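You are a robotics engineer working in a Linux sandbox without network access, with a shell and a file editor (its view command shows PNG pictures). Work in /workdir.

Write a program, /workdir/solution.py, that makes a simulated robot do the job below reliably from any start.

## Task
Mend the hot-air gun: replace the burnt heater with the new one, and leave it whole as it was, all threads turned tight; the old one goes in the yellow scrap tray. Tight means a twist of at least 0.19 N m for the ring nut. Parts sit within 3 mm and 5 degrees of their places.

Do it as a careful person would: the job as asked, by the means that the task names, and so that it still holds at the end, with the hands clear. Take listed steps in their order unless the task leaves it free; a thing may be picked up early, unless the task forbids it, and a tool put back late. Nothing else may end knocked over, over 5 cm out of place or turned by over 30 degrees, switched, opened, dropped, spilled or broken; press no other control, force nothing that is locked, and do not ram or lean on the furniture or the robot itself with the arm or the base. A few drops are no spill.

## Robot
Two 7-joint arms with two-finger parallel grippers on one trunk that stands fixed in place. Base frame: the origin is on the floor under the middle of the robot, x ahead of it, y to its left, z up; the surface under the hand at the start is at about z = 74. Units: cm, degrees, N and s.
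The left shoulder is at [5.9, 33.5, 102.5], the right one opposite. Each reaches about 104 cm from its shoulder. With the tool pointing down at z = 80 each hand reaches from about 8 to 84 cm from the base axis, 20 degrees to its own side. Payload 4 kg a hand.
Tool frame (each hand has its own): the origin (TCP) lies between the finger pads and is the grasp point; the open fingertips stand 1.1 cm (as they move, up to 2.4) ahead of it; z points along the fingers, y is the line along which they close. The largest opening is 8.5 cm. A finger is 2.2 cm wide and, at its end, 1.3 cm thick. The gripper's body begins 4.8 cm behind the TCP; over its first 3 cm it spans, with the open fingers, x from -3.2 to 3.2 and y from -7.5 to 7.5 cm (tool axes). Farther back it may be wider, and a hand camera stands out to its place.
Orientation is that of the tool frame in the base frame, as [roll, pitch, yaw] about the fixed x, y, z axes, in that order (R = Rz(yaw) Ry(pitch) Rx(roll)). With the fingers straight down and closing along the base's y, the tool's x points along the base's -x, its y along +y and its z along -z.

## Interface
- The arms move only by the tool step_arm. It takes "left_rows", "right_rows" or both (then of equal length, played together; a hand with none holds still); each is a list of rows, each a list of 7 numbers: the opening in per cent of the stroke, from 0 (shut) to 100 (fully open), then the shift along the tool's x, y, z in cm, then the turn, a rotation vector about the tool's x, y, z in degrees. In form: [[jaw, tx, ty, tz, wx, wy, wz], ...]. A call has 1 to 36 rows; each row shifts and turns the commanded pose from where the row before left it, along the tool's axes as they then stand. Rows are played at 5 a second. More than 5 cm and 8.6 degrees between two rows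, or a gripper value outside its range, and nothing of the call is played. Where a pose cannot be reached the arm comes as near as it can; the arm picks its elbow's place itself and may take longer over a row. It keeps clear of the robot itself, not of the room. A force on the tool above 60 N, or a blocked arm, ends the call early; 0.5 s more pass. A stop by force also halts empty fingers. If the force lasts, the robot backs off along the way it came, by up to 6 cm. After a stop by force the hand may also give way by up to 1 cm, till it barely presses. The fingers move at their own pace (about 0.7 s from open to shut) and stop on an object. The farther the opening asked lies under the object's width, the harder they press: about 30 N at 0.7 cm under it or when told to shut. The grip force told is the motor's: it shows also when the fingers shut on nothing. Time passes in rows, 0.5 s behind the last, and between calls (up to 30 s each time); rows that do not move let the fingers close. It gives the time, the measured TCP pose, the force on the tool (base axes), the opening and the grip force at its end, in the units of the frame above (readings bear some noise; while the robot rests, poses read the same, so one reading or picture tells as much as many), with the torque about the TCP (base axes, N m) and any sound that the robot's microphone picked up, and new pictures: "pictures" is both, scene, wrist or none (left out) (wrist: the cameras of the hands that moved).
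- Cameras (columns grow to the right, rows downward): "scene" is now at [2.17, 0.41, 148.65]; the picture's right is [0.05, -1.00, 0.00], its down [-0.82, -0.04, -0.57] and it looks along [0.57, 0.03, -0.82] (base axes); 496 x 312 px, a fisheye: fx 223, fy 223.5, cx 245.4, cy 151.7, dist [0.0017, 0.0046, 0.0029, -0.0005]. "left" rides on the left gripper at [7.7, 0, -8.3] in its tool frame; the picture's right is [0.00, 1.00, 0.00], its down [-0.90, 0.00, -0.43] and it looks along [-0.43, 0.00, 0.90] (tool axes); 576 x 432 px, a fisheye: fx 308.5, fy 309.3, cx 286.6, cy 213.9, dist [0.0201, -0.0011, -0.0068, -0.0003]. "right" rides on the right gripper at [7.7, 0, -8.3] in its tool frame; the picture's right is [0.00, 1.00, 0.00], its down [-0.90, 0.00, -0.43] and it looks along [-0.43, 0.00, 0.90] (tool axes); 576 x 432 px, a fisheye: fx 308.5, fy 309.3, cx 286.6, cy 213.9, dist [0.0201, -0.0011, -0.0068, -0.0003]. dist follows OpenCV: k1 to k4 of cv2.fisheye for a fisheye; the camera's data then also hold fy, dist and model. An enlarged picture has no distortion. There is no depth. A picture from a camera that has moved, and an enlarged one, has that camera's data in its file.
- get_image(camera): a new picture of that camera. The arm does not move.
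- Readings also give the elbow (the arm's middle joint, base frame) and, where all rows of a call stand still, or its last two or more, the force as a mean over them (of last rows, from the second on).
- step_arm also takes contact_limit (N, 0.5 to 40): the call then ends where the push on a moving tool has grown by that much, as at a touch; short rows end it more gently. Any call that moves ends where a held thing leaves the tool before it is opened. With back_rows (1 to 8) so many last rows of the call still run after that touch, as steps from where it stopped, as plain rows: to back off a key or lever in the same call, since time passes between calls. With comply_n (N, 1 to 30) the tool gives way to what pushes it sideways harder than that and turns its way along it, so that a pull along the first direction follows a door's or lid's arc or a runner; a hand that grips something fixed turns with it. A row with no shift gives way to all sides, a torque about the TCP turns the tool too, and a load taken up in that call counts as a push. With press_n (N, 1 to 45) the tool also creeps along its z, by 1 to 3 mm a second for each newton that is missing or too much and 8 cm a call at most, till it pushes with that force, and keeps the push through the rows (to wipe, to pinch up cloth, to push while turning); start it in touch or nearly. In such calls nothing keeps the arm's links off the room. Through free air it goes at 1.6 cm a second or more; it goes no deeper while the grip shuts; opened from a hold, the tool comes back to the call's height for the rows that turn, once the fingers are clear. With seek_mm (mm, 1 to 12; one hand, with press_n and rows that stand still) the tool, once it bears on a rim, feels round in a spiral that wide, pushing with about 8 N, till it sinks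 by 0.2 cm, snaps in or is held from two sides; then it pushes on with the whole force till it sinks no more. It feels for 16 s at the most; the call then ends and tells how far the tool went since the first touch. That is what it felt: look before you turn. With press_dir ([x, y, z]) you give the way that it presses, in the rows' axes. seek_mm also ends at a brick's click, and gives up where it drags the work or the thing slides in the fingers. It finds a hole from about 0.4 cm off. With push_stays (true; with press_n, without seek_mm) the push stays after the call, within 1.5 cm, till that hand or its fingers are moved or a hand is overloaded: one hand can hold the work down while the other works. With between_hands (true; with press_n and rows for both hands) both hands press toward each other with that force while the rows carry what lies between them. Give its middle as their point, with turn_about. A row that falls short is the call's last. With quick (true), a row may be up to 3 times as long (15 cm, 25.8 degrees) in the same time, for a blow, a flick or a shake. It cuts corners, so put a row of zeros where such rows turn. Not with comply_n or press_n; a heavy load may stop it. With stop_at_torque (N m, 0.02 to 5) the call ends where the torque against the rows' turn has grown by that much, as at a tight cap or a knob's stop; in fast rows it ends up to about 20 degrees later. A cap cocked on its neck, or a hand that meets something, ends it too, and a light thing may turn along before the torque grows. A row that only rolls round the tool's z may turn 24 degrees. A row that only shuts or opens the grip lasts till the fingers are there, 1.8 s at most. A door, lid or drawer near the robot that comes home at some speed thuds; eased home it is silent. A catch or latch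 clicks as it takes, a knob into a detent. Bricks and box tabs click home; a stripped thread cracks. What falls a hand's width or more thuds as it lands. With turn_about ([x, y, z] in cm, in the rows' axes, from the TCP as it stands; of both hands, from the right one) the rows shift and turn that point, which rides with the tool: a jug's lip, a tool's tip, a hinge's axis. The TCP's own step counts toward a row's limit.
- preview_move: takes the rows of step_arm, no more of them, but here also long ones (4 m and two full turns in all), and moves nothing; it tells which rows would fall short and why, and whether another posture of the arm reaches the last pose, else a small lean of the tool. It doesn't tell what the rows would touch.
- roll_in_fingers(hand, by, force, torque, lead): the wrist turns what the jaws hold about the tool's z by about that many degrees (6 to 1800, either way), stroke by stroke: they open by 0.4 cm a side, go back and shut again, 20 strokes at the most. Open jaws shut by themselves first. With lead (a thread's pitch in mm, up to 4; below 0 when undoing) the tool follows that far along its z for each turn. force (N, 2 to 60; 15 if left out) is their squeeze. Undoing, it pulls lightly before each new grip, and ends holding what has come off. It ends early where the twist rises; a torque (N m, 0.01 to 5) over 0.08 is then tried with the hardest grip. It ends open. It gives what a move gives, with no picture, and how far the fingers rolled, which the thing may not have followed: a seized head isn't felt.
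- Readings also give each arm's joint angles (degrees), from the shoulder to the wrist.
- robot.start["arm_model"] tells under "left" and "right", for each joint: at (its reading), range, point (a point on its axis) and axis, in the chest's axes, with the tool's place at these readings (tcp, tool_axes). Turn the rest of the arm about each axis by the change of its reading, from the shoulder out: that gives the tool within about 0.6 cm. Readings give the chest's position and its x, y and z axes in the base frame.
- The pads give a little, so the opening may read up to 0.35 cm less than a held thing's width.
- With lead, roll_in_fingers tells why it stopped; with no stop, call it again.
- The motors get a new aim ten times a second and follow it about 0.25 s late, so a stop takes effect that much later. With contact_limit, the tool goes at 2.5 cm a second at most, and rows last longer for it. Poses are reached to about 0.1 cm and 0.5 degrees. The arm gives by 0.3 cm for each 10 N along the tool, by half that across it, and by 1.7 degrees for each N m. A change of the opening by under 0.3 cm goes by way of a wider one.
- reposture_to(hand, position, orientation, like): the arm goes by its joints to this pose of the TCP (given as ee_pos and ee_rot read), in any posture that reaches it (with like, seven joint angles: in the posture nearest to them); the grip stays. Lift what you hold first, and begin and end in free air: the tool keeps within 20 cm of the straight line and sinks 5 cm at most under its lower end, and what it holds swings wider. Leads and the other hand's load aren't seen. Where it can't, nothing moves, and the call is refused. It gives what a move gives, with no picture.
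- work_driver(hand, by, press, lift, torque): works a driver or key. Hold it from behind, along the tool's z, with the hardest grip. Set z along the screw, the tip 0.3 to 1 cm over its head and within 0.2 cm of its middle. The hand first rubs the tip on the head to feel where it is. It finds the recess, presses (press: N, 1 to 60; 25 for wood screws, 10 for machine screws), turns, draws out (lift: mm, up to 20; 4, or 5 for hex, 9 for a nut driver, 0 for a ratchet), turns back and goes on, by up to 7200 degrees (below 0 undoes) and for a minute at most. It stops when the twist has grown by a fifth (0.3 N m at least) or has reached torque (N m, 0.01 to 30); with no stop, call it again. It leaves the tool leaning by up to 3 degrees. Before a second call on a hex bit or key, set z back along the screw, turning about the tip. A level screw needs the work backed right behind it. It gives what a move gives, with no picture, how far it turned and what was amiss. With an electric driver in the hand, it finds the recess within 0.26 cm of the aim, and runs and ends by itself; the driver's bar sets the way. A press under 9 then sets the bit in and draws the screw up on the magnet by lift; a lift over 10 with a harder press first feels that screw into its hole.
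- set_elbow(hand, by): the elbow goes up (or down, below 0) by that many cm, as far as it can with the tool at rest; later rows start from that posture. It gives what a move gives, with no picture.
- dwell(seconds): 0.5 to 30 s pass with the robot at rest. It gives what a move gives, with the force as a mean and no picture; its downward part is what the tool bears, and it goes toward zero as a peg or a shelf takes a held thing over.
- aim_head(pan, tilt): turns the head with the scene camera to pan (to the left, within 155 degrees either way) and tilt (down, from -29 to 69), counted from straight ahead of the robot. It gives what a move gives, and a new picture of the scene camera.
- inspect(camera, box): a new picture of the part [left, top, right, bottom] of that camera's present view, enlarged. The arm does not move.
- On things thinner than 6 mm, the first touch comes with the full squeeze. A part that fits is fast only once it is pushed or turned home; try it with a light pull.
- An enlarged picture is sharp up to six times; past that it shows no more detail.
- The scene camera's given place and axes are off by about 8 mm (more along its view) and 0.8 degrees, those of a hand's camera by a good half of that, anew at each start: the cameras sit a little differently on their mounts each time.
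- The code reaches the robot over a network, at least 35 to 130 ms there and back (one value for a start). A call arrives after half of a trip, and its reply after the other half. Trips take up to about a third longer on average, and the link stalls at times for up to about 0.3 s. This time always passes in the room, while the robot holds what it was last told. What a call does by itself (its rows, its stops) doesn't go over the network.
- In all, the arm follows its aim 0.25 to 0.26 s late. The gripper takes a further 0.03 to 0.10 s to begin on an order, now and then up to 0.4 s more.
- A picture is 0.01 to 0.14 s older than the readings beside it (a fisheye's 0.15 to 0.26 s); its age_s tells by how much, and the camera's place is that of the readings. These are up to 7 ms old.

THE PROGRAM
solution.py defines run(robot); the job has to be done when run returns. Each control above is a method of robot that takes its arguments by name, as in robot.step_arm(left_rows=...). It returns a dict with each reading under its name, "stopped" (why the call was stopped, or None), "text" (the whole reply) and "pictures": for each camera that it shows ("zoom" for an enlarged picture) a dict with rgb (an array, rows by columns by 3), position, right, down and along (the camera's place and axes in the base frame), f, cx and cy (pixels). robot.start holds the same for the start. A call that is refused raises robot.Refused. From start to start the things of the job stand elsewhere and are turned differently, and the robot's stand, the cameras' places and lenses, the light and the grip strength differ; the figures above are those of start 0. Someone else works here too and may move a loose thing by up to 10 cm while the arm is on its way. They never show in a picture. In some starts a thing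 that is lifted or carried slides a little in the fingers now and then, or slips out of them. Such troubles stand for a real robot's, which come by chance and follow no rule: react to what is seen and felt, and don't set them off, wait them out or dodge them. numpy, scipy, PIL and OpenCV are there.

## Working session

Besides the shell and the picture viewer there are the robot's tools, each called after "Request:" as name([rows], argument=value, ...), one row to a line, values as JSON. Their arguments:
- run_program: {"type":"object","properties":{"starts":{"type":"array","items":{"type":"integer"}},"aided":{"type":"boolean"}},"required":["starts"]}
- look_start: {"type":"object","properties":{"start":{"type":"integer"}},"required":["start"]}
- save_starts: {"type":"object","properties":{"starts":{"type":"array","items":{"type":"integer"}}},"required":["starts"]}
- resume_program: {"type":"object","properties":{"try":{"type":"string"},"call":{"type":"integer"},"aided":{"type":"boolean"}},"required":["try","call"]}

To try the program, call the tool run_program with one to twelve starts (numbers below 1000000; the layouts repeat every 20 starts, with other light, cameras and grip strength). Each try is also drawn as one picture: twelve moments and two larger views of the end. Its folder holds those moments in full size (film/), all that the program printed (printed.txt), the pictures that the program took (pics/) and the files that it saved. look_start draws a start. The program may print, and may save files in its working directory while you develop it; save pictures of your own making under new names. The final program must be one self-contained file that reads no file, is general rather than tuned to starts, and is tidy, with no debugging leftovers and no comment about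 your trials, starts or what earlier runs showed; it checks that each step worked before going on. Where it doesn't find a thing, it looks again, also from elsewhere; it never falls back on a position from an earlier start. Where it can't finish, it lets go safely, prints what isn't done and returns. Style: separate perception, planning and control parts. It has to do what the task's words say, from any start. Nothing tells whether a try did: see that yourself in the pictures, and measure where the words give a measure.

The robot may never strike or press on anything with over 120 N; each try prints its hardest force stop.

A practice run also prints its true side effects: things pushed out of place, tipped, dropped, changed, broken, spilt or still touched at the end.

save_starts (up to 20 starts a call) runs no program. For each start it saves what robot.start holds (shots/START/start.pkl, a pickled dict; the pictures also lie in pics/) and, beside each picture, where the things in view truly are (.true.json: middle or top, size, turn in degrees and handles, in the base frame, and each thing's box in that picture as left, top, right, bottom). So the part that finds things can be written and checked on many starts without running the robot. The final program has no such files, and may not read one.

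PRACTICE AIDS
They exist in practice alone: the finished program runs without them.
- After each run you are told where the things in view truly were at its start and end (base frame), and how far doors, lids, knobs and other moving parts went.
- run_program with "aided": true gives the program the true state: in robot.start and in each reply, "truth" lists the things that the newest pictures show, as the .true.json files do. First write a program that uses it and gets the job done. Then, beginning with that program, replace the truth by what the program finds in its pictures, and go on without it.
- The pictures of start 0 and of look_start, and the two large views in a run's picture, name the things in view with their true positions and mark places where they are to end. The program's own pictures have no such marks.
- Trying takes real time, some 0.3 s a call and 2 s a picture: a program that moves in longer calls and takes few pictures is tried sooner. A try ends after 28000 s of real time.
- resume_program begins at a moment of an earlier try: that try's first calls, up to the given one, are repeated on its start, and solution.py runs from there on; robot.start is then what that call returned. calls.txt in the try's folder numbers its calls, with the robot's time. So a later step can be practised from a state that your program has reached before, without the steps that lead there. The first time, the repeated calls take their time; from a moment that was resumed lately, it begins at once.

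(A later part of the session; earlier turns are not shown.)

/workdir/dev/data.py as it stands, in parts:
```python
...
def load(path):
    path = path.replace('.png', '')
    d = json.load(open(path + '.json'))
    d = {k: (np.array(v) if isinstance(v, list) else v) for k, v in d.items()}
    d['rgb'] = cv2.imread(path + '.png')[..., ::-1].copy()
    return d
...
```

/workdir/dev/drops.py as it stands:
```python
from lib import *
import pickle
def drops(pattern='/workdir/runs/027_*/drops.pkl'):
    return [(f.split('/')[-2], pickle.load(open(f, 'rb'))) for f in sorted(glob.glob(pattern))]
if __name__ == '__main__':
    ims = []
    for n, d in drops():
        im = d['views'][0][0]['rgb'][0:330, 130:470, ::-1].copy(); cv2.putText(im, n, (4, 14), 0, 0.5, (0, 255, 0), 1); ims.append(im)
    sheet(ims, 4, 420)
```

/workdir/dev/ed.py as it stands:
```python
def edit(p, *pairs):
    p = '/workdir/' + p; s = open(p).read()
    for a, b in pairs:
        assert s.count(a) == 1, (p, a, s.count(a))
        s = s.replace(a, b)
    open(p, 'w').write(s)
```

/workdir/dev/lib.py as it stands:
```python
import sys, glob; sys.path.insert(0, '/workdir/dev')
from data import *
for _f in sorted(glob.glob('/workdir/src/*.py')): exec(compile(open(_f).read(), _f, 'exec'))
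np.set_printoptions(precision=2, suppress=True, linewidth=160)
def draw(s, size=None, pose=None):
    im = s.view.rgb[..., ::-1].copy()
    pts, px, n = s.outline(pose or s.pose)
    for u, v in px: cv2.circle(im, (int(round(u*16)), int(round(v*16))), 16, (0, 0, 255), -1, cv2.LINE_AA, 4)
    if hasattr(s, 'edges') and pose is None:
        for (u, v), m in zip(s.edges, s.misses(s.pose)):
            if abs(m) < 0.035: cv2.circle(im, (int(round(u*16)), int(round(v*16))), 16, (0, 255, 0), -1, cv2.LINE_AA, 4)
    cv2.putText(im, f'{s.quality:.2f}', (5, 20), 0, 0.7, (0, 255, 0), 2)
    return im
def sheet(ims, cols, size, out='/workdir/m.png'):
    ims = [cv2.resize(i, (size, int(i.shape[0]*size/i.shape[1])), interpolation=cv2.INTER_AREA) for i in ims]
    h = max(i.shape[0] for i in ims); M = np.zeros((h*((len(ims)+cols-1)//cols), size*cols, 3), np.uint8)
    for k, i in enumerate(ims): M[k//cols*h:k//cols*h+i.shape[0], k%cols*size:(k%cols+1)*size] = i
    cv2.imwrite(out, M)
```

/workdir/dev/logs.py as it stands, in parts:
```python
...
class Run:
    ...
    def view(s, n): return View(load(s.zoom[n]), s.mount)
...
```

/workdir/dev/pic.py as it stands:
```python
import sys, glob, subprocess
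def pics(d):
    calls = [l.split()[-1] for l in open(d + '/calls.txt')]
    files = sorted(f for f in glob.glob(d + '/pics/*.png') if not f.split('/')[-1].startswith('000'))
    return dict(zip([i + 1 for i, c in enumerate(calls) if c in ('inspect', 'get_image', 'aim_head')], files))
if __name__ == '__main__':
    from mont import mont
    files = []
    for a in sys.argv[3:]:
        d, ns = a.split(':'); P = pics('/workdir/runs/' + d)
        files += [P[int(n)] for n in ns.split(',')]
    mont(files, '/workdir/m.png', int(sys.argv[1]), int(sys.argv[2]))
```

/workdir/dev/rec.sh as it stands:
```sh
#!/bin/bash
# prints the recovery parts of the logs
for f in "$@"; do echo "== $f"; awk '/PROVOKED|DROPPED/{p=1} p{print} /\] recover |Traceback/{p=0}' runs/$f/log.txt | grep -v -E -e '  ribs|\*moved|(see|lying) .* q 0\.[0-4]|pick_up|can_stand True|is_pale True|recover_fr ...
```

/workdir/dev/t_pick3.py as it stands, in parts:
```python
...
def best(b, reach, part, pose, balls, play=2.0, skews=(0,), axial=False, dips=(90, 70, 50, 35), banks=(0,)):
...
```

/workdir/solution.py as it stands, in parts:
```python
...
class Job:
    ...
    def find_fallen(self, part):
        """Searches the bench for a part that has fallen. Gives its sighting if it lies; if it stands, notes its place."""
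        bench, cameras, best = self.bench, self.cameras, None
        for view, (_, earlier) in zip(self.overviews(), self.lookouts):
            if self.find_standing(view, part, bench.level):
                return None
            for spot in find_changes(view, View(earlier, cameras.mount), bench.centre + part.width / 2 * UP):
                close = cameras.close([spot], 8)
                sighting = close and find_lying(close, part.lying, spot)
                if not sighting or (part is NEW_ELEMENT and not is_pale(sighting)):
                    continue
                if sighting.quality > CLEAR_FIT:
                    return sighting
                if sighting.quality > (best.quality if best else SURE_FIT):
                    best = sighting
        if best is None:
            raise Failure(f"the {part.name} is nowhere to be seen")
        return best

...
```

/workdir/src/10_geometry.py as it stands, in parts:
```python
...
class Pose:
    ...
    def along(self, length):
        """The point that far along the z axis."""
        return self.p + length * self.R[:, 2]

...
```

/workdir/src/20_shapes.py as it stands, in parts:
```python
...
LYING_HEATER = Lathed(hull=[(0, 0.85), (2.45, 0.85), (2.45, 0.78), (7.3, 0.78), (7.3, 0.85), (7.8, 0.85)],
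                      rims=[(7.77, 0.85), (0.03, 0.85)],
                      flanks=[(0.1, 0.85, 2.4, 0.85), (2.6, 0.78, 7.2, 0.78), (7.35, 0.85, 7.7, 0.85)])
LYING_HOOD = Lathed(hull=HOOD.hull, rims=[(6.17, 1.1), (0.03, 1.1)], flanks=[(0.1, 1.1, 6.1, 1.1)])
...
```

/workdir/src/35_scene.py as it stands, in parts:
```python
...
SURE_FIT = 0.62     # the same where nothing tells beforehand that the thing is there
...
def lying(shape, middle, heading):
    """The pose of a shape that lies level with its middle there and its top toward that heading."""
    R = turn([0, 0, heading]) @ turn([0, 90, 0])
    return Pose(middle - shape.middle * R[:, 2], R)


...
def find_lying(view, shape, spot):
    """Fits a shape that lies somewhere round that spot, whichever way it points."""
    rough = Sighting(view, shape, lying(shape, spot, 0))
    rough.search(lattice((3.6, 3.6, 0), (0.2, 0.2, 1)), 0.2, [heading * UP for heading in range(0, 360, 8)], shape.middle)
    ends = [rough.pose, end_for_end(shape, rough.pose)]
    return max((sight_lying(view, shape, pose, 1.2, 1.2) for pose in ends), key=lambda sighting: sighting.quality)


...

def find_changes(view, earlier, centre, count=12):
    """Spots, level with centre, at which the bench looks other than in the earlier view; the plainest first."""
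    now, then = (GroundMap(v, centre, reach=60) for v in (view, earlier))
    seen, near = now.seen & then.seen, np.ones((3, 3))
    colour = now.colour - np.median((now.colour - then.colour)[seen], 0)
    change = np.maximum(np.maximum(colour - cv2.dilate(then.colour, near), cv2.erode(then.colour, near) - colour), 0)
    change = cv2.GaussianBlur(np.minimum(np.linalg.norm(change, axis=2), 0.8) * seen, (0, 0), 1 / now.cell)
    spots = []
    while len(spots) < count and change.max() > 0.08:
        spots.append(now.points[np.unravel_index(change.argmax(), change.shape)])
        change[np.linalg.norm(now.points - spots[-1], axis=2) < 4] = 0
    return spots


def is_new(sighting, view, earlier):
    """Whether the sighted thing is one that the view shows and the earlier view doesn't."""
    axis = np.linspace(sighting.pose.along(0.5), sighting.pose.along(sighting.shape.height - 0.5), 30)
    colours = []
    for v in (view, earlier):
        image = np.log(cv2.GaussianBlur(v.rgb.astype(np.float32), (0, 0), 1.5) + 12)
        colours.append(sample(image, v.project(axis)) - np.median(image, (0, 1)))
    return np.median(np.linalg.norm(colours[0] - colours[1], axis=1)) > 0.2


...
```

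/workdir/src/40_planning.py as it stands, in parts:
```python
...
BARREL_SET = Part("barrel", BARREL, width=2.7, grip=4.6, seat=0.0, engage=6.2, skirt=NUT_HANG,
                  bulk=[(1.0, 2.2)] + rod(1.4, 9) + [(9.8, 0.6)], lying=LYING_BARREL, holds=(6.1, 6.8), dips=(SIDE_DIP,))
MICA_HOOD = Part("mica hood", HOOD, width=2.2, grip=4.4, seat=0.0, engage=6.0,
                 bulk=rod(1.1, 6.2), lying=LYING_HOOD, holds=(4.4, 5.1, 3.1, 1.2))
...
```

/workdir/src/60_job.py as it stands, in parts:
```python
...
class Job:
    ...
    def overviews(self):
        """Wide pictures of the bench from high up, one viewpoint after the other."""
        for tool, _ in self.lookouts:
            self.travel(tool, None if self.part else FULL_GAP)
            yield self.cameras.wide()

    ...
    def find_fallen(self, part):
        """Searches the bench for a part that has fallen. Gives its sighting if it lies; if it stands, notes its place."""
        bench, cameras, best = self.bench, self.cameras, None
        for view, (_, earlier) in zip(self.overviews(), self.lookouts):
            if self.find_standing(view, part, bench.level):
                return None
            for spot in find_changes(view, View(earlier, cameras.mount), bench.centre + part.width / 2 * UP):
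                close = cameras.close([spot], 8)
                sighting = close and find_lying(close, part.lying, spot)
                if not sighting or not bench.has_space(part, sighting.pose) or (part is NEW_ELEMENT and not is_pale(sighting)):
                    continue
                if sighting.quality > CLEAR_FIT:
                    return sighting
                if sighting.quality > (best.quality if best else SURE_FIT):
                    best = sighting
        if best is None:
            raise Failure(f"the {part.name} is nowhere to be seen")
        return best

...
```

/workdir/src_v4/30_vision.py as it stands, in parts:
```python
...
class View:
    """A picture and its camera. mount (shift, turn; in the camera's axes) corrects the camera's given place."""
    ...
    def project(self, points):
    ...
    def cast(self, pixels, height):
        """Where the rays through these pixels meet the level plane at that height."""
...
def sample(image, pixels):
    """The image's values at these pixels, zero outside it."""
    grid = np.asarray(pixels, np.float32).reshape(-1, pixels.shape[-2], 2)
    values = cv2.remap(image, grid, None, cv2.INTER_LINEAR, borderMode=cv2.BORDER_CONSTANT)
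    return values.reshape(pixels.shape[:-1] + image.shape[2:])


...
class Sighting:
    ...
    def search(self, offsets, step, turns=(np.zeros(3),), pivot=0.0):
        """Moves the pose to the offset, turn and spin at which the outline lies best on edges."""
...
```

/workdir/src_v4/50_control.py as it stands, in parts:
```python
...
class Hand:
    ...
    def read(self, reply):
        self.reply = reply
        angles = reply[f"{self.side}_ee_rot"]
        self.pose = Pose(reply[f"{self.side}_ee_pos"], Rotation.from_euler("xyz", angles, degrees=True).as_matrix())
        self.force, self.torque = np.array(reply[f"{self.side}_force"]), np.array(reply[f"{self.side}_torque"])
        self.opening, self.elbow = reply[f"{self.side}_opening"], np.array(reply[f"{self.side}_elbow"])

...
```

```bash
cd /workdir/dev; cat data.py; cat > t_new.py <<'E'
from lib import *
from pic import pics
import re, multiprocessing as mp
def measure(s, view, earlier):
    axis = np.linspace(s.pose.along(0.5), s.pose.along(s.shape.height - 0.5), 30); colours=[]
    for v in (view, earlier):
        image = np.log(cv2.GaussianBlur(v.rgb.astype(np.float32), (0, 0), 1.5) + 12)
        colours.append(sample(image, v.project(axis)) - np.median(image, (0, 1)))
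    return np.median(np.linalg.norm(colours[0] - colours[1], axis=1))
def work(a):
    run, lo, hi, shape = a; d='/workdir/runs/'+run; P=pics(d); calls=[l.split()[-1] for l in open(d+'/calls.txt')]
    log=open(d+'/log.txt').read(); mount=np.array(re.search(r'survey mount \[(.*?)\]',log)[1].split(),float)
    refs=[View(load(P[i+1]),mount) for i,c in enumerate(calls) if c=='get_image'][:3]; out=[run]; view=None
    for n in range(lo,hi):
        if calls[n-1]=='get_image': view=View(load(P[n]),mount); ref=min(refs,key=lambda r:np.linalg.norm(r.eye.p-view.eye.p))
        elif calls[n-1]=='inspect' and view and re.search(rf'\[{n} \d+\]   lying.* q 0\.(5[5-9]|[6-9])',log):
            z=View(load(P[n]),mount); s=find_lying(z,shape,z.cast(z.centre,75.8))
            out.append(f'  {n} q {s.quality:.2f} at {s.pose.along(shape.middle).round(1)} new {measure(s,view,ref):.2f}')
    return '\n'.join(out)
if __name__=='__main__':
    cv2.setNumThreads(1)
    with mp.Pool(2) as p: print('\n'.join(p.map(work,[('031_start5',130,186,LYING_HEATER),('031_start8',136,192,LYING_HEATER),('031_start14',245,290,LYING_HEATER),('031_start12',152,166,LYING_HEATER),('031_start9',130,143,LYING_HEATER),('031_start9',275,284,LYING_HOOD),('030_start8',212,232,LYING_HEATER)])))
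E
python3 t_new.py
```

```text
import json, cv2, numpy as np, glob, os
def load(path):
    path = path.replace('.png', '')
    d = json.load(open(path + '.json'))
    d = {k: (np.array(v) if isinstance(v, list) else v) for k, v in d.items()}
    d['rgb'] = cv2.imread(path + '.png')[..., ::-1].copy()
    return d
def things(start):
    out = {}
    for f in glob.glob(f'/workdir/shots/{start%20}/pics/*.true.json'):
        d = json.load(open(f))
        for t in (d if isinstance(d, list) else d.get('things', d)): out[t['name']] = t
    return out
031_start5
  175 q 0.62 at [54.  -3.6 77.4] new 0.03
  177 q 0.64 at [54.1 -3.6 77.8] new 0.04
  178 q 0.19 at [53.1 -2.4 75. ] new 0.18
  184 q 0.15 at [53.4 -1.5 76.4] new 0.23
  185 q 0.61 at [54.1 -3.6 78.1] new 0.03
031_start8
  146 q 0.31 at [56.3 -0.3 76.6] new 0.31
  154 q 0.32 at [57.4 -2.2 75.6] new 0.13
  157 q 0.24 at [62.8  2.2 74.4] new 0.03
  165 q 0.00 at [46.2  6.1 77.4] new 0.03
  167 q 0.23 at [51.3  4.3 75.5] new 0.09
  174 q 0.00 at [46.2  6.1 77.4] new 0.03
  182 q 0.44 at [53.3 -4.3 75. ] new 0.05
  186 q 0.48 at [53.3 -4.4 74.3] new 0.05
  188 q 0.34 at [53.5  0.8 76.9] new 0.34
031_start14
  261 q 0.21 at [59.  -1.7 76.5] new 0.13
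  273 q 0.00 at [45.7  6.1 77.4] new 0.02
  274 q 0.00 at [45.7  6.1 77.4] new 0.02
  280 q 0.21 at [49.7  4.6 76.4] new 0.04
  289 q 0.10 at [53.5 -0.4 74.6] new 0.26
031_start12
  165 q 0.00 at [54.8  6.3 77.4] new 0.08
031_start9
  141 q 0.16 at [59.9  3.1 75. ] new 0.04
  142 q 0.17 at [59.9  3.1 75. ] new 0.04
031_start9
  283 q 0.45 at [62.1  4.7 74.6] new 0.02
030_start8
  224 q 0.00 at [58.4 -1.3 77.4] new 0.13
  228 q 0.00 at [58.4 -1.3 77.4] new 0.13
```

```bash
cd /workdir/runs/031_start12; ls pics/*.png | wc -l; ls pics/*.png | sed -n '1,12p;75,90p' | xargs -n1 basename | tr '\n' ' '; grep -c -E 'inspect|get_image|aim_head' calls.txt; sed -n '150,168p' calls.txt | tr '\n' ';'; cat pics/$(ls pics | grep zoom.json | sed -n 50p)
```

```text
101
000_left.png 000_right.png 000_scene.png 002_scene.png 003_zoom.png 004_zoom.png 008_left.png 009_zoom.png 012_left.png 013_zoom.png 015_left.png 016_zoom.png 264_zoom.png 266_zoom.png 273_zoom.png 275_zoom.png 279_zoom.png 281_zoom.png 282_zoom.png 283_zoom.png 290_zoom.png 291_zoom.png 293_zoom.png 297_zoom.png 299_zoom.png 300_zoom.png 301_zoom.png 307_zoom.png 98
150 320.5 s step_arm;151 321.5 s step_arm;152 325.0 s step_arm;153 325.9 s step_arm;154 329.4 s step_arm;155 329.6 s inspect;156 329.9 s inspect;157 337.7 s step_arm;158 337.8 s get_image;159 339.9 s inspect;160 340.2 s inspect;161 340.6 s inspect;162 341.4 s inspect;163 345.7 s inspect;164 350.1 s inspect;165 353.5 s inspect;166 356.8 s preview_move;167 360.1 s step_arm;168 360.3 s inspect;{"position": [48.93, 18.0, 107.81], "right": [-0.9993, 0.0376, 0.0011], "down": [0.026, 0.7106, -0.7031], "along": [-0.0272, -0.7026, -0.7111], "f": 1562.7, "cx": 267.2, "cy": 252.9, "age_s": 0.235}
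```

```bash
cd /workdir/dev; sed -i 's/z.cast(z.centre,75.8)/z.cast(np.array(z.rgb.shape[1::-1])\/2,75.8)/' t_new.py; python3 - <<'E'
import sys; sys.path.insert(0,'/workdir/dev')
from pic import pics
P=pics('/workdir/runs/031_start12'); print([(k,v[-14:]) for k,v in P.items() if 150<k<170])
import cv2; print(cv2.imread(P[165]).shape)
E
```

```text
[(155, 's/188_zoom.png'), (156, 's/189_zoom.png'), (158, 's/192_left.png'), (159, 's/193_zoom.png'), (160, 's/194_zoom.png'), (161, 's/195_zoom.png'), (162, 's/196_zoom.png'), (163, 's/197_zoom.png'), (164, 's/198_zoom.png'), (165, 's/199_zoom.png'), (168, 's/203_zoom.png')]
(576, 576, 3)
```

```bash
cd /workdir/dev; python3 - <<'E'
from lib import *
from pic import pics
P=pics('/workdir/runs/031_start12')
for n in range(159,166):
    z=View(load(P[n])); print(n, z.eye.p, z.eye.R[:,2], z.cast(z.centre,75.8), z.picture.keys())
E
sed -n '/^\[157 /,/^\[167 /p' ../runs/031_start12/log.txt | cut -c1-200
```

```text
159 [ 35.94   2.99 114.63] [ 0.49  0.13 -0.86] [58.17  8.75 75.8 ] dict_keys(['position', 'right', 'down', 'along', 'f', 'cx', 'cy', 'age_s', 'rgb'])
160 [ 35.94   2.99 114.63] [ 0.49  0.13 -0.86] [58.17  8.75 75.8 ] dict_keys(['position', 'right', 'down', 'along', 'f', 'cx', 'cy', 'age_s', 'rgb'])
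161 [ 35.94   2.99 114.63] [ 0.49  0.13 -0.86] [58.17  8.75 75.8 ] dict_keys(['position', 'right', 'down', 'along', 'f', 'cx', 'cy', 'age_s', 'rgb'])
162 [ 35.94   2.99 114.63] [ 0.49  0.13 -0.86] [58.17  8.75 75.8 ] dict_keys(['position', 'right', 'down', 'along', 'f', 'cx', 'cy', 'age_s', 'rgb'])
163 [ 35.93   2.99 114.63] [ 0.49  0.13 -0.86] [58.16  8.75 75.8 ] dict_keys(['position', 'right', 'down', 'along', 'f', 'cx', 'cy', 'age_s', 'rgb'])
164 [ 35.94   2.99 114.63] [ 0.49  0.13 -0.86] [58.17  8.75 75.8 ] dict_keys(['position', 'right', 'down', 'along', 'f', 'cx', 'cy', 'age_s', 'rgb'])
165 [ 35.93   2.99 114.63] [ 0.49  0.13 -0.86] [58.16  8.75 75.8 ] dict_keys(['position', 'right', 'down', 'along', 'f', 'cx', 'cy', 'age_s', 'rgb'])
```

```bash
cd /workdir/dev; python3 t_new.py
```

```text
031_start5
  175 q 0.70 at [57.2 -3.4 77.6] new 1.29
  177 q 0.51 at [55.4 -8.  75.5] new 0.09
  178 q 0.41 at [55.6 -8.  75.5] new 0.05
  184 q 0.64 at [64.8  2.6 77.9] new 0.17
  185 q 0.64 at [54.1 -3.6 77.8] new 0.04
031_start8
  146 q 0.54 at [54.9  1.3 76. ] new 1.08
  154 q 0.69 at [52.6 -3.7 77.6] new 0.11
  157 q 0.58 at [54.4  1.  77.3] new 1.05
  165 q 0.56 at [53.1 -4.7 75.9] new 0.03
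  167 q 0.69 at [53.4 -3.6 73.7] new 0.08
  174 q 0.43 at [ 68.9 -11.   75.5] new 0.06
  182 q 0.60 at [54.9 -8.2 73.7] new 0.09
  186 q 0.61 at [53.3 -4.7 73.8] new 0.04
  188 q 0.55 at [62.3  1.5 75.7] new 0.02
031_start14
  261 q 0.60 at [53.  -3.8 76.7] new 0.03
  273 q 0.70 at [ 56.8 -11.   76.9] new 1.07
  274 q 0.38 at [51.9 -7.7 74.4] new 0.07
  280 q 0.68 at [53.4 -3.8 74.3] new 0.04
  289 q 0.80 at [ 57.2 -10.9  77.1] new 1.04
031_start12
  165 q 0.86 at [ 60.2 -14.2  75.4] new 1.00
031_start9
  141 q 0.72 at [63.4 -2.3 75.7] new 0.86
  142 q 0.75 at [62.5 -2.2 77.2] new 0.80
031_start9
  283 q 0.85 at [57.2  5.6 76. ] new 0.79
030_start8
  224 q 0.79 at [46.4 17.7 75.5] new 0.70
  228 q 0.81 at [46.4 17.8 75.4] new 0.70
```

```bash
cd /workdir; cat > /tmp/e.py <<'E'
import sys; sys.path.insert(0,'/workdir/dev')
from ed import edit
edit('src/35_scene.py',('axis=1)) > 0.2\n','axis=1)) > 0.3\n'))
edit('src/60_job.py',
('''        for view, (_, earlier) in zip(self.overviews(), self.lookouts):
''','''        for view, earlier in zip(self.overviews(), (View(picture, cameras.mount) for _, picture in self.lookouts)):
'''),
('find_changes(view, View(earlier, cameras.mount), ','find_changes(view, earlier, '),
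(' or not bench.has_space(part, sighting.pose) or ',' or '),
('''if sighting.quality > (best.quality if best else SURE_FIT):''','''if sighting.quality > (best.quality if best else SURE_FIT) and is_new(sighting, view, earlier):'''))
E
python3 /tmp/e.py; W=130 dev/rec.sh 031_start14 | head -70
```

```text
== 031_start14
[95 234] PROVOKED ('barrel', 'park') [54.69 2.98 83.56]
[95 234] still held
[99 238] held steel barrel err [-0.04 -0.08 -0.11] tilt 0.5/0 q 0.83 grip [-3.87 -0.01 1.43] slid [-3.91 0.08 1.49]
[105 249] see steel barrel err [-0.06 -0.1 -0.02] tilt 0.6/0 q 0.93
[105 249] park [54.76 9.43 86.1 ] [88. 21. -1.]
[107 252] see mica hood err [ 0.06 -0.08 -0.08] tilt 0.1/0 q 0.97
[108 252] fused mica hood err [ 0.06 0. -0.01] tilt 0.0/0 q2 0.82
[110 258] take [53.49 -7.6 92.9 ] [88. 20. -0.]
[112 260] held mica hood err [-0. -0.07 -0.16] tilt 0.4/0 q 0.78 grip [-0.08 -0.06 -0.05] slid [-0.12 -0.02 0.1 ]
[113 260] fused mica hood err [0.01 0. 0.06] tilt 0.5/0 q2 0.79
[114 265] !step_arm heard: thud [56.38, -3.58, 98.9] [-0.2, 0.9, -0.1] 2.84
[116 267] PROVOKED ('mica hood', 'park') [56.38 -3.59 98.92]
[116 267] DROPPED the mica hood has left the hand
dropped: the mica hood has left the hand
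[122 275] perched mica hood at [53.03 -8.31 87.18] lean 19.2 q 0.49
[128 285] lying mica hood err [ 3.65 -7.8 -1.57] tilt 74.4/89 q 0.50
[131 285] lying mica hood err [-0.37 -0.16 0.26] tilt 88.6/89 q 0.69
[134 285] lying mica hood err [-0.35 -0.17 0.28] tilt 88.2/89 q 0.68
[135 285] lying mica hood err [ 3.82 -7.95 -1.66] tilt 105.0/89 q 0.53
[137 285] lying mica hood err [ 3.74 -7.99 -1.45] tilt 105.0/89 q 0.50
[143 336] see mica hood err [ 3.17 -20.39 4.79] tilt 0.4/89 q 0.54
[146 336] lying mica hood err [ 0.71 -19.83 0.8 ] tilt 95.9/89 q 0.56
[147 336] lying mica hood err [-0.27 -0.48 0.15] tilt 88.9/89 q 0.66
[148 336] lying mica hood err [-0.18 -0.68 0.77] tilt 93.0/89 q 0.54
[152 336] lying mica hood err [ 2.17 -17.75 -0.42] tilt 79.5/89 q 0.56
[159 382] see mica hood err [ -0.08 -22.26 4.2 ] tilt 0.5/89 q 0.59
[163 382] lying mica hood err [ 0.09 -0.23 0.2 ] tilt 91.0/89 q 0.60
[164 382] lying mica hood err [ 0.08 -0.18 0.01] tilt 88.7/89 q 0.60
[165 382] lying mica hood err [ 1.6 -18.09 -1.75] tilt 87.9/89 q 0.60
[166 382] lying mica hood err [ 3.72 -3.08 -0.85] tilt 108.6/89 q 0.64
[167 382] lying mica hood err [ 3.61 -11.86 1.92] tilt 91.0/89 q 0.52
[168 382] lying mica hood err [ 1.09 -17.2 -0.47] tilt 79.4/89 q 0.64
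[169 382] lying mica hood err [ 9.89 -10.51 -2.37] tilt 87.4/89 q 0.86
[171 427] hover True (([61.92, 3.72, 75.63]), ([271., 115., -10.]))
[172 427] near mica hood err [ 9.48 -10.14 -1.72] tilt 87.9/89 q 0.69
[172 427] shows_holes False
[172 427] hover True None
[175 440] hover False (([61.58, 4.72, 75.21]), ([90., 50., -0.]))
[176 440] near mica hood err [ 11.35 -10.61 -0.8 ] tilt 95.9/89 q 0.48
[178 445] hover False (([61.58, 4.72, 75.21]), ([90., 50., -0.]))
[179 448] lower 2.15
[187 460] perched mica hood err [ 1.33 -19.74 14.89] tilt 2.6/89 q 0.41
[193 471] lying mica hood err [ 3.87 -7.95 -1.71] tilt 104.6/89 q 0.51
[196 471] lying mica hood err [-0.38 -0.16 0.24] tilt 91.2/89 q 0.66
[197 471] lying mica hood err [ 10.87 -19.12 1.09] tilt 92.3/89 q 0.50
[198 471] lying mica hood err [ 2.51 -19.4 0.53] tilt 86.0/89 q 0.55
[199 471] lying mica hood err [-0.38 -0.17 0.22] tilt 88.6/89 q 0.67
[200 471] lying mica hood err [ 3.89 -7.96 -1.77] tilt 74.9/89 q 0.56
[201 471] lying mica hood err [ 1.87 -16.52 0.14] tilt 103.4/89 q 0.50
[203 471] lying mica hood err [ 3.88 -7.96 -1.7 ] tilt 75.1/89 q 0.54
[208 531] see mica hood err [ 3.12 -20.39 4.68] tilt 0.2/89 q 0.55
[211 531] lying mica hood err [ 0.72 -19.73 0.15] tilt 87.4/89 q 0.61
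[212 531] lying mica hood err [-0.05 -0.2 -0.04] tilt 89.7/89 q 0.91
[214 552] hover True (([53.08, 10.72, 77.85]), ([132., 104., 10.]))
[215 552] near mica hood err [-0.12 0.1 -0.15] tilt 90.8/89 q 0.96
[215 552] shows_holes True
[215 552] fused mica hood err [-0.08 0.01 -0.37] tilt 87.4/89 q2 0.96
[217 557] hover True (([52.99, 10.98, 77.55]), ([132., 101., 10.]))
[218 561] lower 0.21
[220 564] grip [53.05 10.89 77.99] [132. 101. 10.]
[222 566] held mica hood err [-0.14 0.04 0. ] tilt 87.2/88 q 0.94 grip [-0.15 -0.04 2.04] slid [-0.13 -0.05 -0.31]
[224 573] held mica hood err [-0.02 -0.05 -0.09] tilt 0.2/1 q 0.92 grip [-0.19 -0.04 2.09] slid [-0.04 -0. 0.04]
[230 581] see mica hood err [-0.02 -0.07 -0.02] tilt 0.2/0 q 0.99
[230 581] park [62.61 13.44 81.72] [88. 14. 0.]
[230 581] recover [62.61 13.44 81.72] [88. 14. 0.]
[242 600] PROVOKED ('burnt heater', 'discard') [60.7 -9.4 96.21]
[242 600] DROPPED the burnt heater has left the hand
dropped: the burnt heater has left the hand
[248 608] perched burnt heater err [-3.7 5.67 14.62] tilt 35.9/90 q 0.40
```

```bash
cd /workdir; cat > /tmp/e.py <<'E'
import sys; sys.path.insert(0,'/workdir/dev')
from ed import edit
edit('src/60_job.py',
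('''                if not sighting or (part is NEW''','''                if not sighting or not is_new(sighting, view, earlier) or (part is NEW'''),
(''' else SURE_FIT) and is_new(sighting, view, earlier):''',''' else SURE_FIT):'''))
E
python3 /tmp/e.py; cd dev; cat > t_new2.py <<'E'
from drops import *
from t_new import measure
for n,d in drops():
    refs=[View(load(f),d['mount']) for f in sorted(glob.glob(f'/workdir/runs/{n}/pics/*_left.png'))[1:3]]
    for name,part in {'steel barrel':BARREL_SET,'mica hood':MICA_HOOD}.items():
        t=d['truth'].get(name,{})
        if t.get('tilt',0)<60 or t['centre'][2]<70: continue
        for pic,zooms in d['views']:
            v=View(pic,d['mount']); ref=min(refs,key=lambda r:np.linalg.norm(r.eye.p-v.eye.p))
            if name in zooms and np.linalg.norm(ref.eye.p-v.eye.p)<1.5:
                s=find_lying(View(zooms[name],d['mount']),part.lying,np.array(t['centre'])); print(n,name,f'q {s.quality:.2f} new {measure(s,v,ref):.2f}', np.linalg.norm(ref.eye.p-v.eye.p).round(1))
E
python3 t_new2.py
```

```text
027_start0 steel barrel q 0.37 new 0.47 0.5
027_start0 mica hood q 0.92 new 0.67 0.5
027_start1 mica hood q 0.75 new 0.65 1.5
027_start18 mica hood q 0.41 new 0.21 0.4
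027_start3 steel barrel q 0.37 new 0.49 1.0
027_start3 mica hood q 0.55 new 0.55 1.0
027_start4 mica hood q 0.84 new 0.52 0.8
027_start5 steel barrel q 0.86 new 0.63 0.5
027_start5 steel barrel q 0.52 new 0.74 0.4
027_start5 mica hood q 0.75 new 0.32 0.5
027_start5 mica hood q 0.90 new 0.37 0.4
```

```bash
cd /workdir; sed -i 's/axis=1)) > 0.3$/axis=1)) > 0.22/' src/35_scene.py; grep -n '0.22' src/35_scene.py; cat src/*.py dev/hooks.py dev/exp_slip.py > solution.py; python3 -m py_compile solution.py
```

```text
132:    return np.median(np.linalg.norm(colours[0] - colours[1], axis=1)) > 0.22
```

Request:
run_program(starts=[5,7,9,15,17,18,19,21], aided=true)

```text
start 5: the program ran to its end; ended at 1049 s after 484 calls; force stops 0; side effects: none; picture: runs/032_start5/film.png
truly, at the start (base frame, cm): new heater middle [45.3, 4.5, 79.2], turned -90.0 degrees; steel barrel middle [53.3, -7.5, 92.4], turned -90.0 degrees; air nozzle middle [53.3, -7.5, 97.0], turned -90.0 degrees; ring nut middle [53.3, -7.5, 89.0], turned -90.0 degrees; scrap yellow top [62.2, -6.7, 75.3], turned 81.0 degrees
truly, at the end (base frame, cm): mica hood middle [53.4, -7.6, 91.7], turned -85.0 degrees; steel barrel middle [53.4, -7.6, 92.4], turned -84.0 degrees; heat shield ring middle [53.4, -7.6, 89.3], turned -84.0 degrees; air nozzle middle [53.4, -7.6, 97.0], turned -84.0 degrees; ring nut middle [53.3, -7.6, 89.0], turned 36.0 degrees; burnt heater middle [62.3, -7.6, 76.2], turned 172.0 degrees; scrap yellow top [62.3, -6.7, 75.3], turned 81.0 degrees; hot-air gun handle middle [53.3, -7.6, 82.0], turned -92.0 degrees; hot-air gun board middle [52.3, -7.5, 76.5], turned -90.0 degrees; yellow scrap tray middle [62.3, -6.7, 76.1], turned 81.0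 degrees; hot-air gun leaflet middle [84.2, 16.3, 87.3], turned -100.0 degrees
dropped: the burnt heater has left the hand
dropped: the new heater has left the hand
dropped: the mica hood has left the hand
dropped: the barrel has left the hand
The gun is mended.

start 7: the program ran to its end; ended at 1050 s after 439 calls; force stops 0; side effects: wj heater old was dropped, not set down; picture: runs/032_start7/film.png
truly, at the start (base frame, cm): new heater middle [40.3, 14.5, 79.2], turned -90.0 degrees; steel barrel middle [48.3, 2.5, 92.4], turned -90.0 degrees; air nozzle middle [48.3, 2.5, 97.0], turned -90.0 degrees; ring nut middle [48.3, 2.5, 89.0], turned -90.0 degrees; scrap yellow top [56.9, 2.9, 75.3], turned 104.0 degrees; hot-air gun handle middle [48.3, 2.5, 82.0], turned -90.0 degrees
truly, at the end (base frame, cm): new heater middle [48.3, 2.5, 90.7], turned -88.0 degrees; mica hood middle [48.3, 2.5, 91.7], turned 130.0 degrees; steel barrel middle [48.3, 2.4, 92.4], turned -76.0 degrees; heat shield ring middle [48.3, 2.4, 89.3], turned -68.0 degrees; air nozzle middle [48.3, 2.4, 97.0], turned -76.0 degrees; ring nut middle [48.3, 2.5, 89.0], turned 41.0 degrees; burnt heater middle [57.3, 1.9, 76.1], turned 12.0 degrees; scrap yellow top [56.9, 2.9, 75.3], turned 104.0 degrees; hot-air gun handle middle [48.3, 2.5, 82.0], turned -91.0 degrees; hot-air gun board middle [47.3, 2.5, 76.5], turned -90.0 degrees; yellow scrap tray middle [56.9, 2.9, 76.1], turned 104.0 degrees; hot-air gun leaflet middle [80.6, 24.5, 87.3], turned -88.0 degrees
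dropped: the barrel has left the hand
dropped: the mica hood has left the hand
dropped: the burnt heater has left the hand
dropped: the new heater has left the hand
The gun is mended.

start 9: the program ran to its end; ended at 774 s after 332 calls; force stops 0; side effects: wj heater old was dropped, not set down; picture: runs/032_start9/film.png
truly, at the start (base frame, cm): new heater middle [45.3, 9.5, 79.2], turned -90.0 degrees; steel barrel middle [53.3, -2.5, 92.4], turned -90.0 degrees; air nozzle middle [53.3, -2.5, 97.0], turned -90.0 degrees; ring nut middle [53.3, -2.5, 89.0], turned -90.0 degrees; scrap yellow top [62.8, 0.5, 75.3], turned -84.0 degrees; hot-air gun handle middle [53.3, -2.5, 82.0], turned -90.0 degrees
truly, at the end (base frame, cm): new heater middle [53.3, -2.5, 90.7], turned 38.0 degrees; mica hood middle [56.6, 4.4, 76.3], turned -11.0 degrees; steel barrel middle [54.7, 21.4, 77.8], turned -87.0 degrees; air nozzle middle [54.7, 21.4, 82.4], turned -87.0 degrees; ring nut middle [54.7, 21.4, 75.3], turned 33.0 degrees; burnt heater middle [64.4, 0.9, 76.2], turned -168.0 degrees; scrap yellow top [62.8, 0.6, 75.3], turned -84.0 degrees; hot-air gun handle middle [53.3, -2.5, 82.0], turned -90.0 degrees; hot-air gun board middle [52.3, -2.5, 76.5], turned -90.0 degrees; yellow scrap tray middle [62.8, 0.6, 76.1], turned -84.0 degrees; hot-air gun leaflet middle [83.6, 21.7, 87.3], turned -96.0 degrees
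dropped: the burnt heater has left the hand
dropped: the new heater has left the hand
dropped: the mica hood has left the hand
Stopped: the hand can't get at the mica hood where it lies. Not done: put the mica hood back; put the barrel back; turn the ring nut tight.

start 15: the program ran to its end; ended at 392 s after 181 calls; force stops 0; side effects: wj heater old was dropped, not set down; picture: runs/032_start15/film.png
truly, at the start (base frame, cm): new heater middle [40.3, 14.5, 79.2], turned -90.0 degrees; steel barrel middle [48.3, 2.5, 92.4], turned -90.0 degrees; air nozzle middle [48.3, 2.5, 97.0], turned -90.0 degrees; ring nut middle [48.3, 2.5, 89.0], turned -90.0 degrees; scrap yellow top [39.7, -10.3, 75.3], turned -90.0 degrees; hot-air gun handle middle [48.3, 2.5, 82.0], turned -90.0 degrees; yellow scrap tray middle [39.7, -10.3, 76.1], turned -90.0 degrees
truly, at the end (base frame, cm): new heater middle [45.3, 6.6, 79.3], turned -83.0 degrees; mica hood middle [57.3, 11.5, 78.0], turned -89.0 degrees; steel barrel middle [49.3, 10.0, 78.7], turned -76.0 degrees; heat shield ring middle [49.3, 10.0, 75.6], turned -74.0 degrees; air nozzle middle [49.3, 10.0, 83.3], turned -76.0 degrees; ring nut middle [49.3, 9.9, 76.2], turned 47.0 degrees; burnt heater middle [40.1, -10.0, 76.2], turned 154.0 degrees; scrap yellow top [39.7, -10.6, 75.3], turned -90.0 degrees; hot-air gun handle middle [48.3, 2.5, 82.0], turned -90.0 degrees; hot-air gun board middle [47.3, 2.5, 76.5], turned -90.0 degrees; yellow scrap tray middle [39.7, -10.6, 76.1], turned -90.0 degrees; hot-air gun leaflet middle [78.1, 28.8, 87.3], turned -97.0 degrees
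dropped: the barrel has left the hand
dropped: the burnt heater has left the hand
dropped: the new heater has left the hand
Stopped: the hand can't get at the new heater. Not done: fit the new heater; put the mica hood back; put the barrel back; turn the ring nut tight.

start 17: the program ran to its end; ended at 892 s after 335 calls; force stops 0; side effects: wj heater old broken; wj heater old was dropped, not set down; picture: runs/032_start17/film.png
truly, at the start (base frame, cm): new heater middle [50.3, 14.5, 79.2], turned -90.0 degrees; steel barrel middle [58.3, 2.5, 92.4], turned -90.0 degrees; air nozzle middle [58.3, 2.5, 97.0], turned -90.0 degrees; ring nut middle [58.3, 2.5, 89.0], turned -90.0 degrees; scrap yellow top [45.8, 6.8, 75.3], turned -14.0 degrees; yellow scrap tray middle [45.8, 6.8, 76.1], turned -14.0 degrees; hot-air gun handle middle [58.3, 2.5, 82.0], turned -90.0 degrees
truly, at the end (base frame, cm): new heater middle [50.3, 14.5, 79.2], turned -90.0 degrees; mica hood middle [58.3, 16.1, 78.0], turned -24.0 degrees; steel barrel middle [65.8, 10.0, 78.7], turned -89.0 degrees; heat shield ring middle [65.8, 10.0, 75.6], turned -89.0 degrees; air nozzle middle [65.8, 10.0, 83.3], turned -89.0 degrees; ring nut middle [65.8, 10.0, 76.2], turned 30.0 degrees; scrap yellow top [45.8, 6.8, 75.3], turned -14.0 degrees; hot-air gun handle middle [58.3, 2.5, 82.0], turned -89.0 degrees; hot-air gun board middle [57.3, 2.5, 76.5], turned -90.0 degrees; yellow scrap tray middle [45.8, 6.8, 76.1], turned -14.0 degrees; hot-air gun leaflet middle [87.9, 29.0, 87.3], turned -77.0 degrees
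dropped: the mica hood has left the hand
dropped: the burnt heater has left the hand
Stopped: the hand can't get at the barrel. Not done: put the burnt heater in the scrap tray; fit the new heater; put the mica hood back; put the barrel back; tu

start 18: the program ran to its end; ended at 1072 s after 505 calls; force stops 0; side effects: none; picture: runs/032_start18/film.png
truly, at the start (base frame, cm): new heater middle [40.3, 9.5, 79.2], turned -90.0 degrees; steel barrel middle [48.3, -2.5, 92.4], turned -90.0 degrees; air nozzle middle [48.3, -2.5, 97.0], turned -90.0 degrees; ring nut middle [48.3, -2.5, 89.0], turned -90.0 degrees; scrap yellow top [49.7, 9.1, 75.3], turned -178.0 degrees; hot-air gun handle middle [48.3, -2.5, 82.0], turned -90.0 degrees; hot-air gun board middle [47.3, -2.5, 76.5], turned -90.0 degrees
truly, at the end (base frame, cm): mica hood middle [48.3, -2.6, 91.7], turned -137.0 degrees; steel barrel middle [48.3, -2.5, 92.4], turned 172.0 degrees; heat shield ring middle [48.4, -2.6, 89.3], turned 139.0 degrees; air nozzle middle [48.3, -2.5, 97.0], turned 172.0 degrees; ring nut middle [48.3, -2.5, 89.0], turned -131.0 degrees; burnt heater middle [49.5, 9.0, 76.1], turned -88.0 degrees; scrap yellow top [49.7, 9.1, 75.3], turned -178.0 degrees; hot-air gun handle middle [48.3, -2.5, 82.0], turned -92.0 degrees; yellow scrap tray middle [49.7, 9.1, 76.1], turned -178.0 degrees; hot-air gun board middle [47.3, -2.5, 76.5], turned -90.0 degrees; hot-air gun leaflet middle [75.7, 18.1, 87.3], turned -97.0 degrees
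dropped: the burnt heater has left the hand
dropped: the new heater has left the hand
dropped: the mica hood has left the hand
dropped: the barrel has left the hand
The gun is mended.

start 19: the program ran to its end; ended at 806 s after 363 calls; force stops 0; side effects: wj heater old was dropped, not set down; picture: runs/032_start19/film.png
truly, at the start (base frame, cm): new heater middle [50.3, 14.5, 79.2], turned -90.0 degrees; steel barrel middle [58.3, 2.5, 92.4], turned -90.0 degrees; air nozzle middle [58.3, 2.5, 97.0], turned -90.0 degrees; ring nut middle [58.3, 2.5, 89.0], turned -90.0 degrees; scrap yellow top [61.9, 12.4, 75.3], turned -8.0 degrees; hot-air gun handle middle [58.3, 2.5, 82.0], turned -90.0 degrees
truly, at the end (base frame, cm): mica hood middle [58.4, 2.5, 91.7], turned -77.0 degrees; steel barrel middle [58.3, 2.5, 92.4], turned -81.0 degrees; heat shield ring middle [58.4, 2.5, 89.3], turned -67.0 degrees; air nozzle middle [58.3, 2.5, 97.0], turned -81.0 degrees; ring nut middle [58.3, 2.5, 89.0], turned 23.0 degrees; burnt heater middle [61.0, 12.6, 76.2], turned -58.0 degrees; scrap yellow top [62.7, 12.4, 75.3], turned -7.0 degrees; hot-air gun handle middle [58.3, 2.5, 82.0], turned -92.0 degrees; yellow scrap tray middle [62.7, 12.4, 76.1], turned -7.0 degrees; hot-air gun board middle [57.3, 2.5, 76.5], turned -90.0 degrees; hot-air gun leaflet middle [89.8, 22.3, 87.3], turned -94.0 degrees
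dropped: the burnt heater has left the hand
dropped: the new heater has left the hand
dropped: the mica hood has left the hand
dropped: the barrel has left the hand
The gun is mended.

start 21: the program ran to its end; ended at 355 s after 169 calls; force stops 0; side effects: wj heater old was dropped, not set down; picture: runs/032_start21/film.png
truly, at the start (base frame, cm): new heater middle [40.3, 9.5, 79.2], turned -90.0 degrees; steel barrel middle [48.3, -2.5, 92.4], turned -90.0 degrees; air nozzle middle [48.3, -2.5, 97.0], turned -90.0 degrees; ring nut middle [48.3, -2.5, 89.0], turned -90.0 degrees; scrap yellow top [39.7, -15.3, 75.3], turned -90.0 degrees; hot-air gun handle middle [48.3, -2.5, 82.0], turned -90.0 degrees; yellow scrap tray middle [39.7, -15.3, 76.1], turned -90.0 degrees
truly, at the end (base frame, cm): new heater middle [40.3, 9.5, 79.2], turned -90.0 degrees; mica hood middle [56.8, 9.4, 78.0], turned -88.0 degrees; steel barrel middle [49.4, 8.3, 78.7], turned -78.0 degrees; air nozzle middle [49.4, 8.3, 83.3], turned -78.0 degrees; ring nut middle [49.4, 8.2, 76.2], turned 50.0 degrees; burnt heater middle [82.8, -46.1, 74.9], turned -40.0 degrees; scrap yellow top [39.7, -15.3, 75.3], turned -90.0 degrees; hot-air gun handle middle [48.3, -2.5, 82.0], turned -90.0 degrees; hot-air gun board middle [47.3, -2.5, 76.5], turned -90.0 degrees; yellow scrap tray middle [39.7, -15.3, 76.1], turned -90.0 degrees; hot-air gun leaflet middle [76.5, 12.2, 87.3], turned -83.0 degrees
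dropped: the barrel has left the hand
dropped: the burnt heater has left the hand
Stopped: the hand can't get at the burnt heater where it lies. Not done: put the burnt heater in the scrap tray; fit the new heater; put the mica hood back; put
```

```bash
cd /workdir; for s in 5 7 9 15 17 18 19 21; do echo == $s; awk '/PROVOKED .*burnt/{p=1} p{print} /\] discard |PROVOKED .*new/{p=0}' runs/032_start$s/log.txt | grep -E 'PROVOKED|lying burnt.* q 0\.[7-9]|grip +\[5|grip +\[[46]|lower|recover |discard|thud|make_room True' | grep -v held | sed -E 's/ q \[.*//; s/array//g; s/ +/ /g; s/ (spot|off|by) \[.*//' | cut -c1-110; done
```

```text
== 5
[128 276] PROVOKED ('burnt heater', 'discard') [56.31 -5.6 98.11]
[144 294] lying burnt heater err [ 0.44 0.35 -0.57] tilt 72.5/109 q 0.80
[155 345] lower -0.05
[158 348] make_room True [58.07 15.69 81.71] [88. 20. -0.]
[168 353] lying burnt heater err [ 0.29 0.28 -0.34] tilt 107.9/109 q 0.83
[174 399] lower -0.57
[176 402] grip [59.3 -1.75 80.32] [172. 90. 0.]
[177 404] recover [59.34 -1.81 86.29] [172. 90. 0.]
[188 433] lower 0.51
[191 437] discard [62.77 -4.25 93.24] [81. 80. 0.]
== 7
[251 625] PROVOKED ('burnt heater', 'discard') [51.39 2.16 96.73]
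[284 702] lying burnt heater err [ 0.24 0.16 -0.85] tilt 72.0/111 q 0.83
[290 743] lower -0.46
[292 746] grip [56.67 2.93 77.81] [194. 90. -0.]
[293 748] recover [56.71 2.88 83.85] [194. 90. -0.]
[300 766] lower 0.34
[303 770] discard [57.77 0.92 92.02] [105. 90. 10.]
== 9
[128 280] PROVOKED ('burnt heater', 'discard') [61.8 2.74 96.78]
[158 365] lying burnt heater err [-0.26 -0.43 0.91] tilt 70.7/90 q 0.83
[158 365] recover [ 50.02 5.46 108.07] [90. 85. -0.]
[171 397] PROVOKED ('new heater', 'fit') [52.27 -1.04 95.92]
== 15
[136 296] PROVOKED ('burnt heater', 'discard') [ 39.61 -12.17 92.61]
[150 315] lying burnt heater err [ 0.17 0.22 -0.12] tilt 90.2/90 q 0.92
[150 315] recover [ 43.79 7.19 106.53] [15. 95. 0.]
[161 352] !step_arm heard: thud [47.22, 4.32, 95.77] [0.4, 0.1, 1.4] 2.32
[163 354] PROVOKED ('new heater', 'fit') [47.21 4.32 95.77]
== 17
[270 679] PROVOKED ('burnt heater', 'discard') [47.57 6.28 94.57]
== 18
[156 318] PROVOKED ('burnt heater', 'discard') [50.98 6.16 94.35]
[186 398] lying burnt heater err [-0.38 0.02 1.3 ] tilt 74.2/90 q 0.89
[192 426] lower 0.25
[194 428] grip [58.62 -3.65 78.12] [129. 70. 10.]
[195 430] recover [58.53 -3.76 84.08] [129. 70. 10.]
[204 457] lower 0.08
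[207 461] discard [47.61 8.71 92.5 ] [ 1. 70. 0.]
== 19
[128 285] PROVOKED ('burnt heater', 'discard') [63.82 12.16 94.04]
[141 307] lying burnt heater err [ 0.12 0.11 -0.52] tilt 105.0/106 q 0.79
[141 307] recover [ 54.02 6.91 106.61] [15. 95. 0.]
[154 339] PROVOKED ('new heater', 'fit') [54.42 8.46 91.7 ]
== 21
[147 309] PROVOKED ('burnt heater', 'discard') [46.24 -5. 97.86]
[160 326] lying burnt heater err [-2.92 0.69 -0.09] tilt 83.2/90 q 0.77
```

```bash
cd /workdir; W=130 dev/rec.sh 032_start9 | tail -32; W=130 dev/rec.sh 032_start17 | tail -32 | grep -v 'lying.*q 0.5'
```

```text
[239 576] see new heater err [ 0.07 -0.03 0.11] tilt 0.2/0 q 0.89
[239 576] park [43.02 12.03 83.57] [88. 18. 0.]
[239 576] recover [43.02 12.03 83.57] [88. 18. 0.]
[265 614] PROVOKED ('mica hood', 'fit') [ 54.65 -0.58 100.94]
[265 614] DROPPED the mica hood has left the hand
dropped: the mica hood has left the hand
[271 621] perched mica hood err [-3.28 -5.11 14.76] tilt 36.2/95 q 0.47
[279 632] lying mica hood err [-0.01 -0.03 -0.07] tilt 85.5/95 q 0.95
[281 656] see steel barrel err [ 0.02 -0.1 0.12] tilt 0.7/0 q 0.93
[283 662] take [54.86 9.36 79.59] [88. 20. -0.]
[285 664] held steel barrel err [ 0.12 -0.09 -0.01] tilt 0.5/0 q 0.90 grip [-0.13 -0.08 -0.06] slid [-0.14 -0.09 -0.14]
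[287 672] held steel barrel err [ 0.04 -0.01 -0.04] tilt 0.5/0 q 0.94 grip [-0.14 -0.09 -0.06] slid [-0.01 -0. -0. ]
[293 680] see steel barrel err [ 0.1 -0.06 0.06] tilt 0.6/0 q 0.95
[293 680] park [54.88 28.07 81.03] [88. 20. -0.]
[293 680] make_room True [54.88 28.07 81.03] [88. 20. -0.]
[302 685] lying mica hood err [-0.07 -0.02 -0.03] tilt 85.5/95 q 0.95
[302 685] make_room False [ 48.53 0.63 108.25] [15. 95. -0.]
[302 685] hover True None
[302 685] hover True None
[304 713] hover False (([56.08, 4.08, 78.28]), ([ 74., 50., -10.]))
[305 713] near mica hood err [ 0.08 -0.06 -0.1 ] tilt 85.4/95 q 0.95
[305 713] fused mica hood err [ 0.14 0.03 -0.54] tilt 85.9/95 q2 0.95
[307 719] hover False (([56.52, 3.71, 77.39]), ([73., 50., 0.]))
[308 722] lower 2.29
[312 734] hover False (([56.74, 4.43, 77.07]), ([253., 90., 0.]))
[313 737] lower 2.5
[317 749] hover False (([58.24, 8.39, 77.23]), ([73., 35., 10.]))
[318 752] lower 2.47
[321 755] hover False (([56.87, 4.87, 77.08]), ([73., 35., 0.]))
[322 758] lower 2.37
Stopped: the hand can't get at the mica hood where it lies. Not done: put the mica hood back; put the barrel back; turn the ring n
[326 764] end {'new heater': ([53.3, -2.5, 90.7], 0), 'mica hood': ([56.6, 4.4, 76.3], 95), 'steel barrel': ([54.7, 21.4, 77.8], 0
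[234 567] lying mica hood err [ 5.57 -21.57 0.03] tilt 73.4/90 q 0.61
[240 567] make_room False [ 57.53 9.13 107.4 ] [160. 75. -0.]
[242 630] hover True (([50.36, 23.72, 79.98]), ([ 24., 101., 0.]))
[243 630] near mica hood err [ 0.06 0.05 -0.08] tilt 91.9/90 q 0.97
[243 630] shows_holes True
[243 630] fused mica hood err [-0.09 -0.04 0.17] tilt 90.7/90 q2 0.97
[245 636] hover True (([49.83, 25.53, 76.81]), ([ 19., 111., 0.]))
[246 640] lower 0.32
[248 643] grip [49.93 25.51 77.27] [ 20. 111. -0.]
[250 645] held mica hood err [-0.03 -0.04 -0.02] tilt 89.9/90 q 0.89 grip [ 0.24 -0. 2.27] slid [0.02 0.05 0.26]
[252 652] held mica hood err [0.03 0.01 0.05] tilt 0.3/0 q 0.92 grip [ 0.23 -0. 2.29] slid [-0.01 0.01 0.02]
[258 659] see mica hood err [-0.05 -0.07 0. ] tilt 0.6/0 q 0.98
[258 659] park [58.62 24.84 82.58] [88. 21. -1.]
[258 659] recover [58.62 24.84 82.58] [88. 21. -1.]
[270 679] PROVOKED ('burnt heater', 'discard') [47.57 6.28 94.57]
[270 679] DROPPED the burnt heater has left the hand
dropped: the burnt heater has left the hand
[276 689] perched new heater err [ 7.92 -9.65 11.77] tilt 35.7/0 q 0.40
[279 699] see new heater err [0.02 0.06 0.05] tilt 0.3/0 q 0.97
[281 699] see new heater err [ 5.77 -0.04 3.94] tilt 0.9/0 q 0.50
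[292 699] lying new heater err [12.76 -6.62 -1.44] tilt 76.0/0 q 0.63
[297 761] see new heater err [-0.13 0.09 0.12] tilt 0.4/0 q 0.98
[301 761] lying new heater err [ 7.99 -8.76 -5.26] tilt 100.0/0 q 0.60
[302 761] lying new heater err [15.04 -9.06 -0.38] tilt 72.2/0 q 0.60
[312 817] see new heater err [-0.19 -0.03 -0.03] tilt 0.4/0 q 0.96
[317 817] lying new heater err [ 10.83 -12.18 -2. ] tilt 87.0/0 q 0.66
[322 817] lying new heater err [ 19.34 -26.6 -1.61] tilt 108.5/0 q 0.72
Stopped: the hand can't get at the barrel. Not done: put the burnt heater in the scrap tray; fit the new heater; put the mica hood
[329 882] end {'new heater': ([50.3, 14.5, 79.2], 0), 'mica hood': ([58.3, 16.1, 78.0], 0), 'steel barrel': ([65.8, 10.0, 78.7], 0
```

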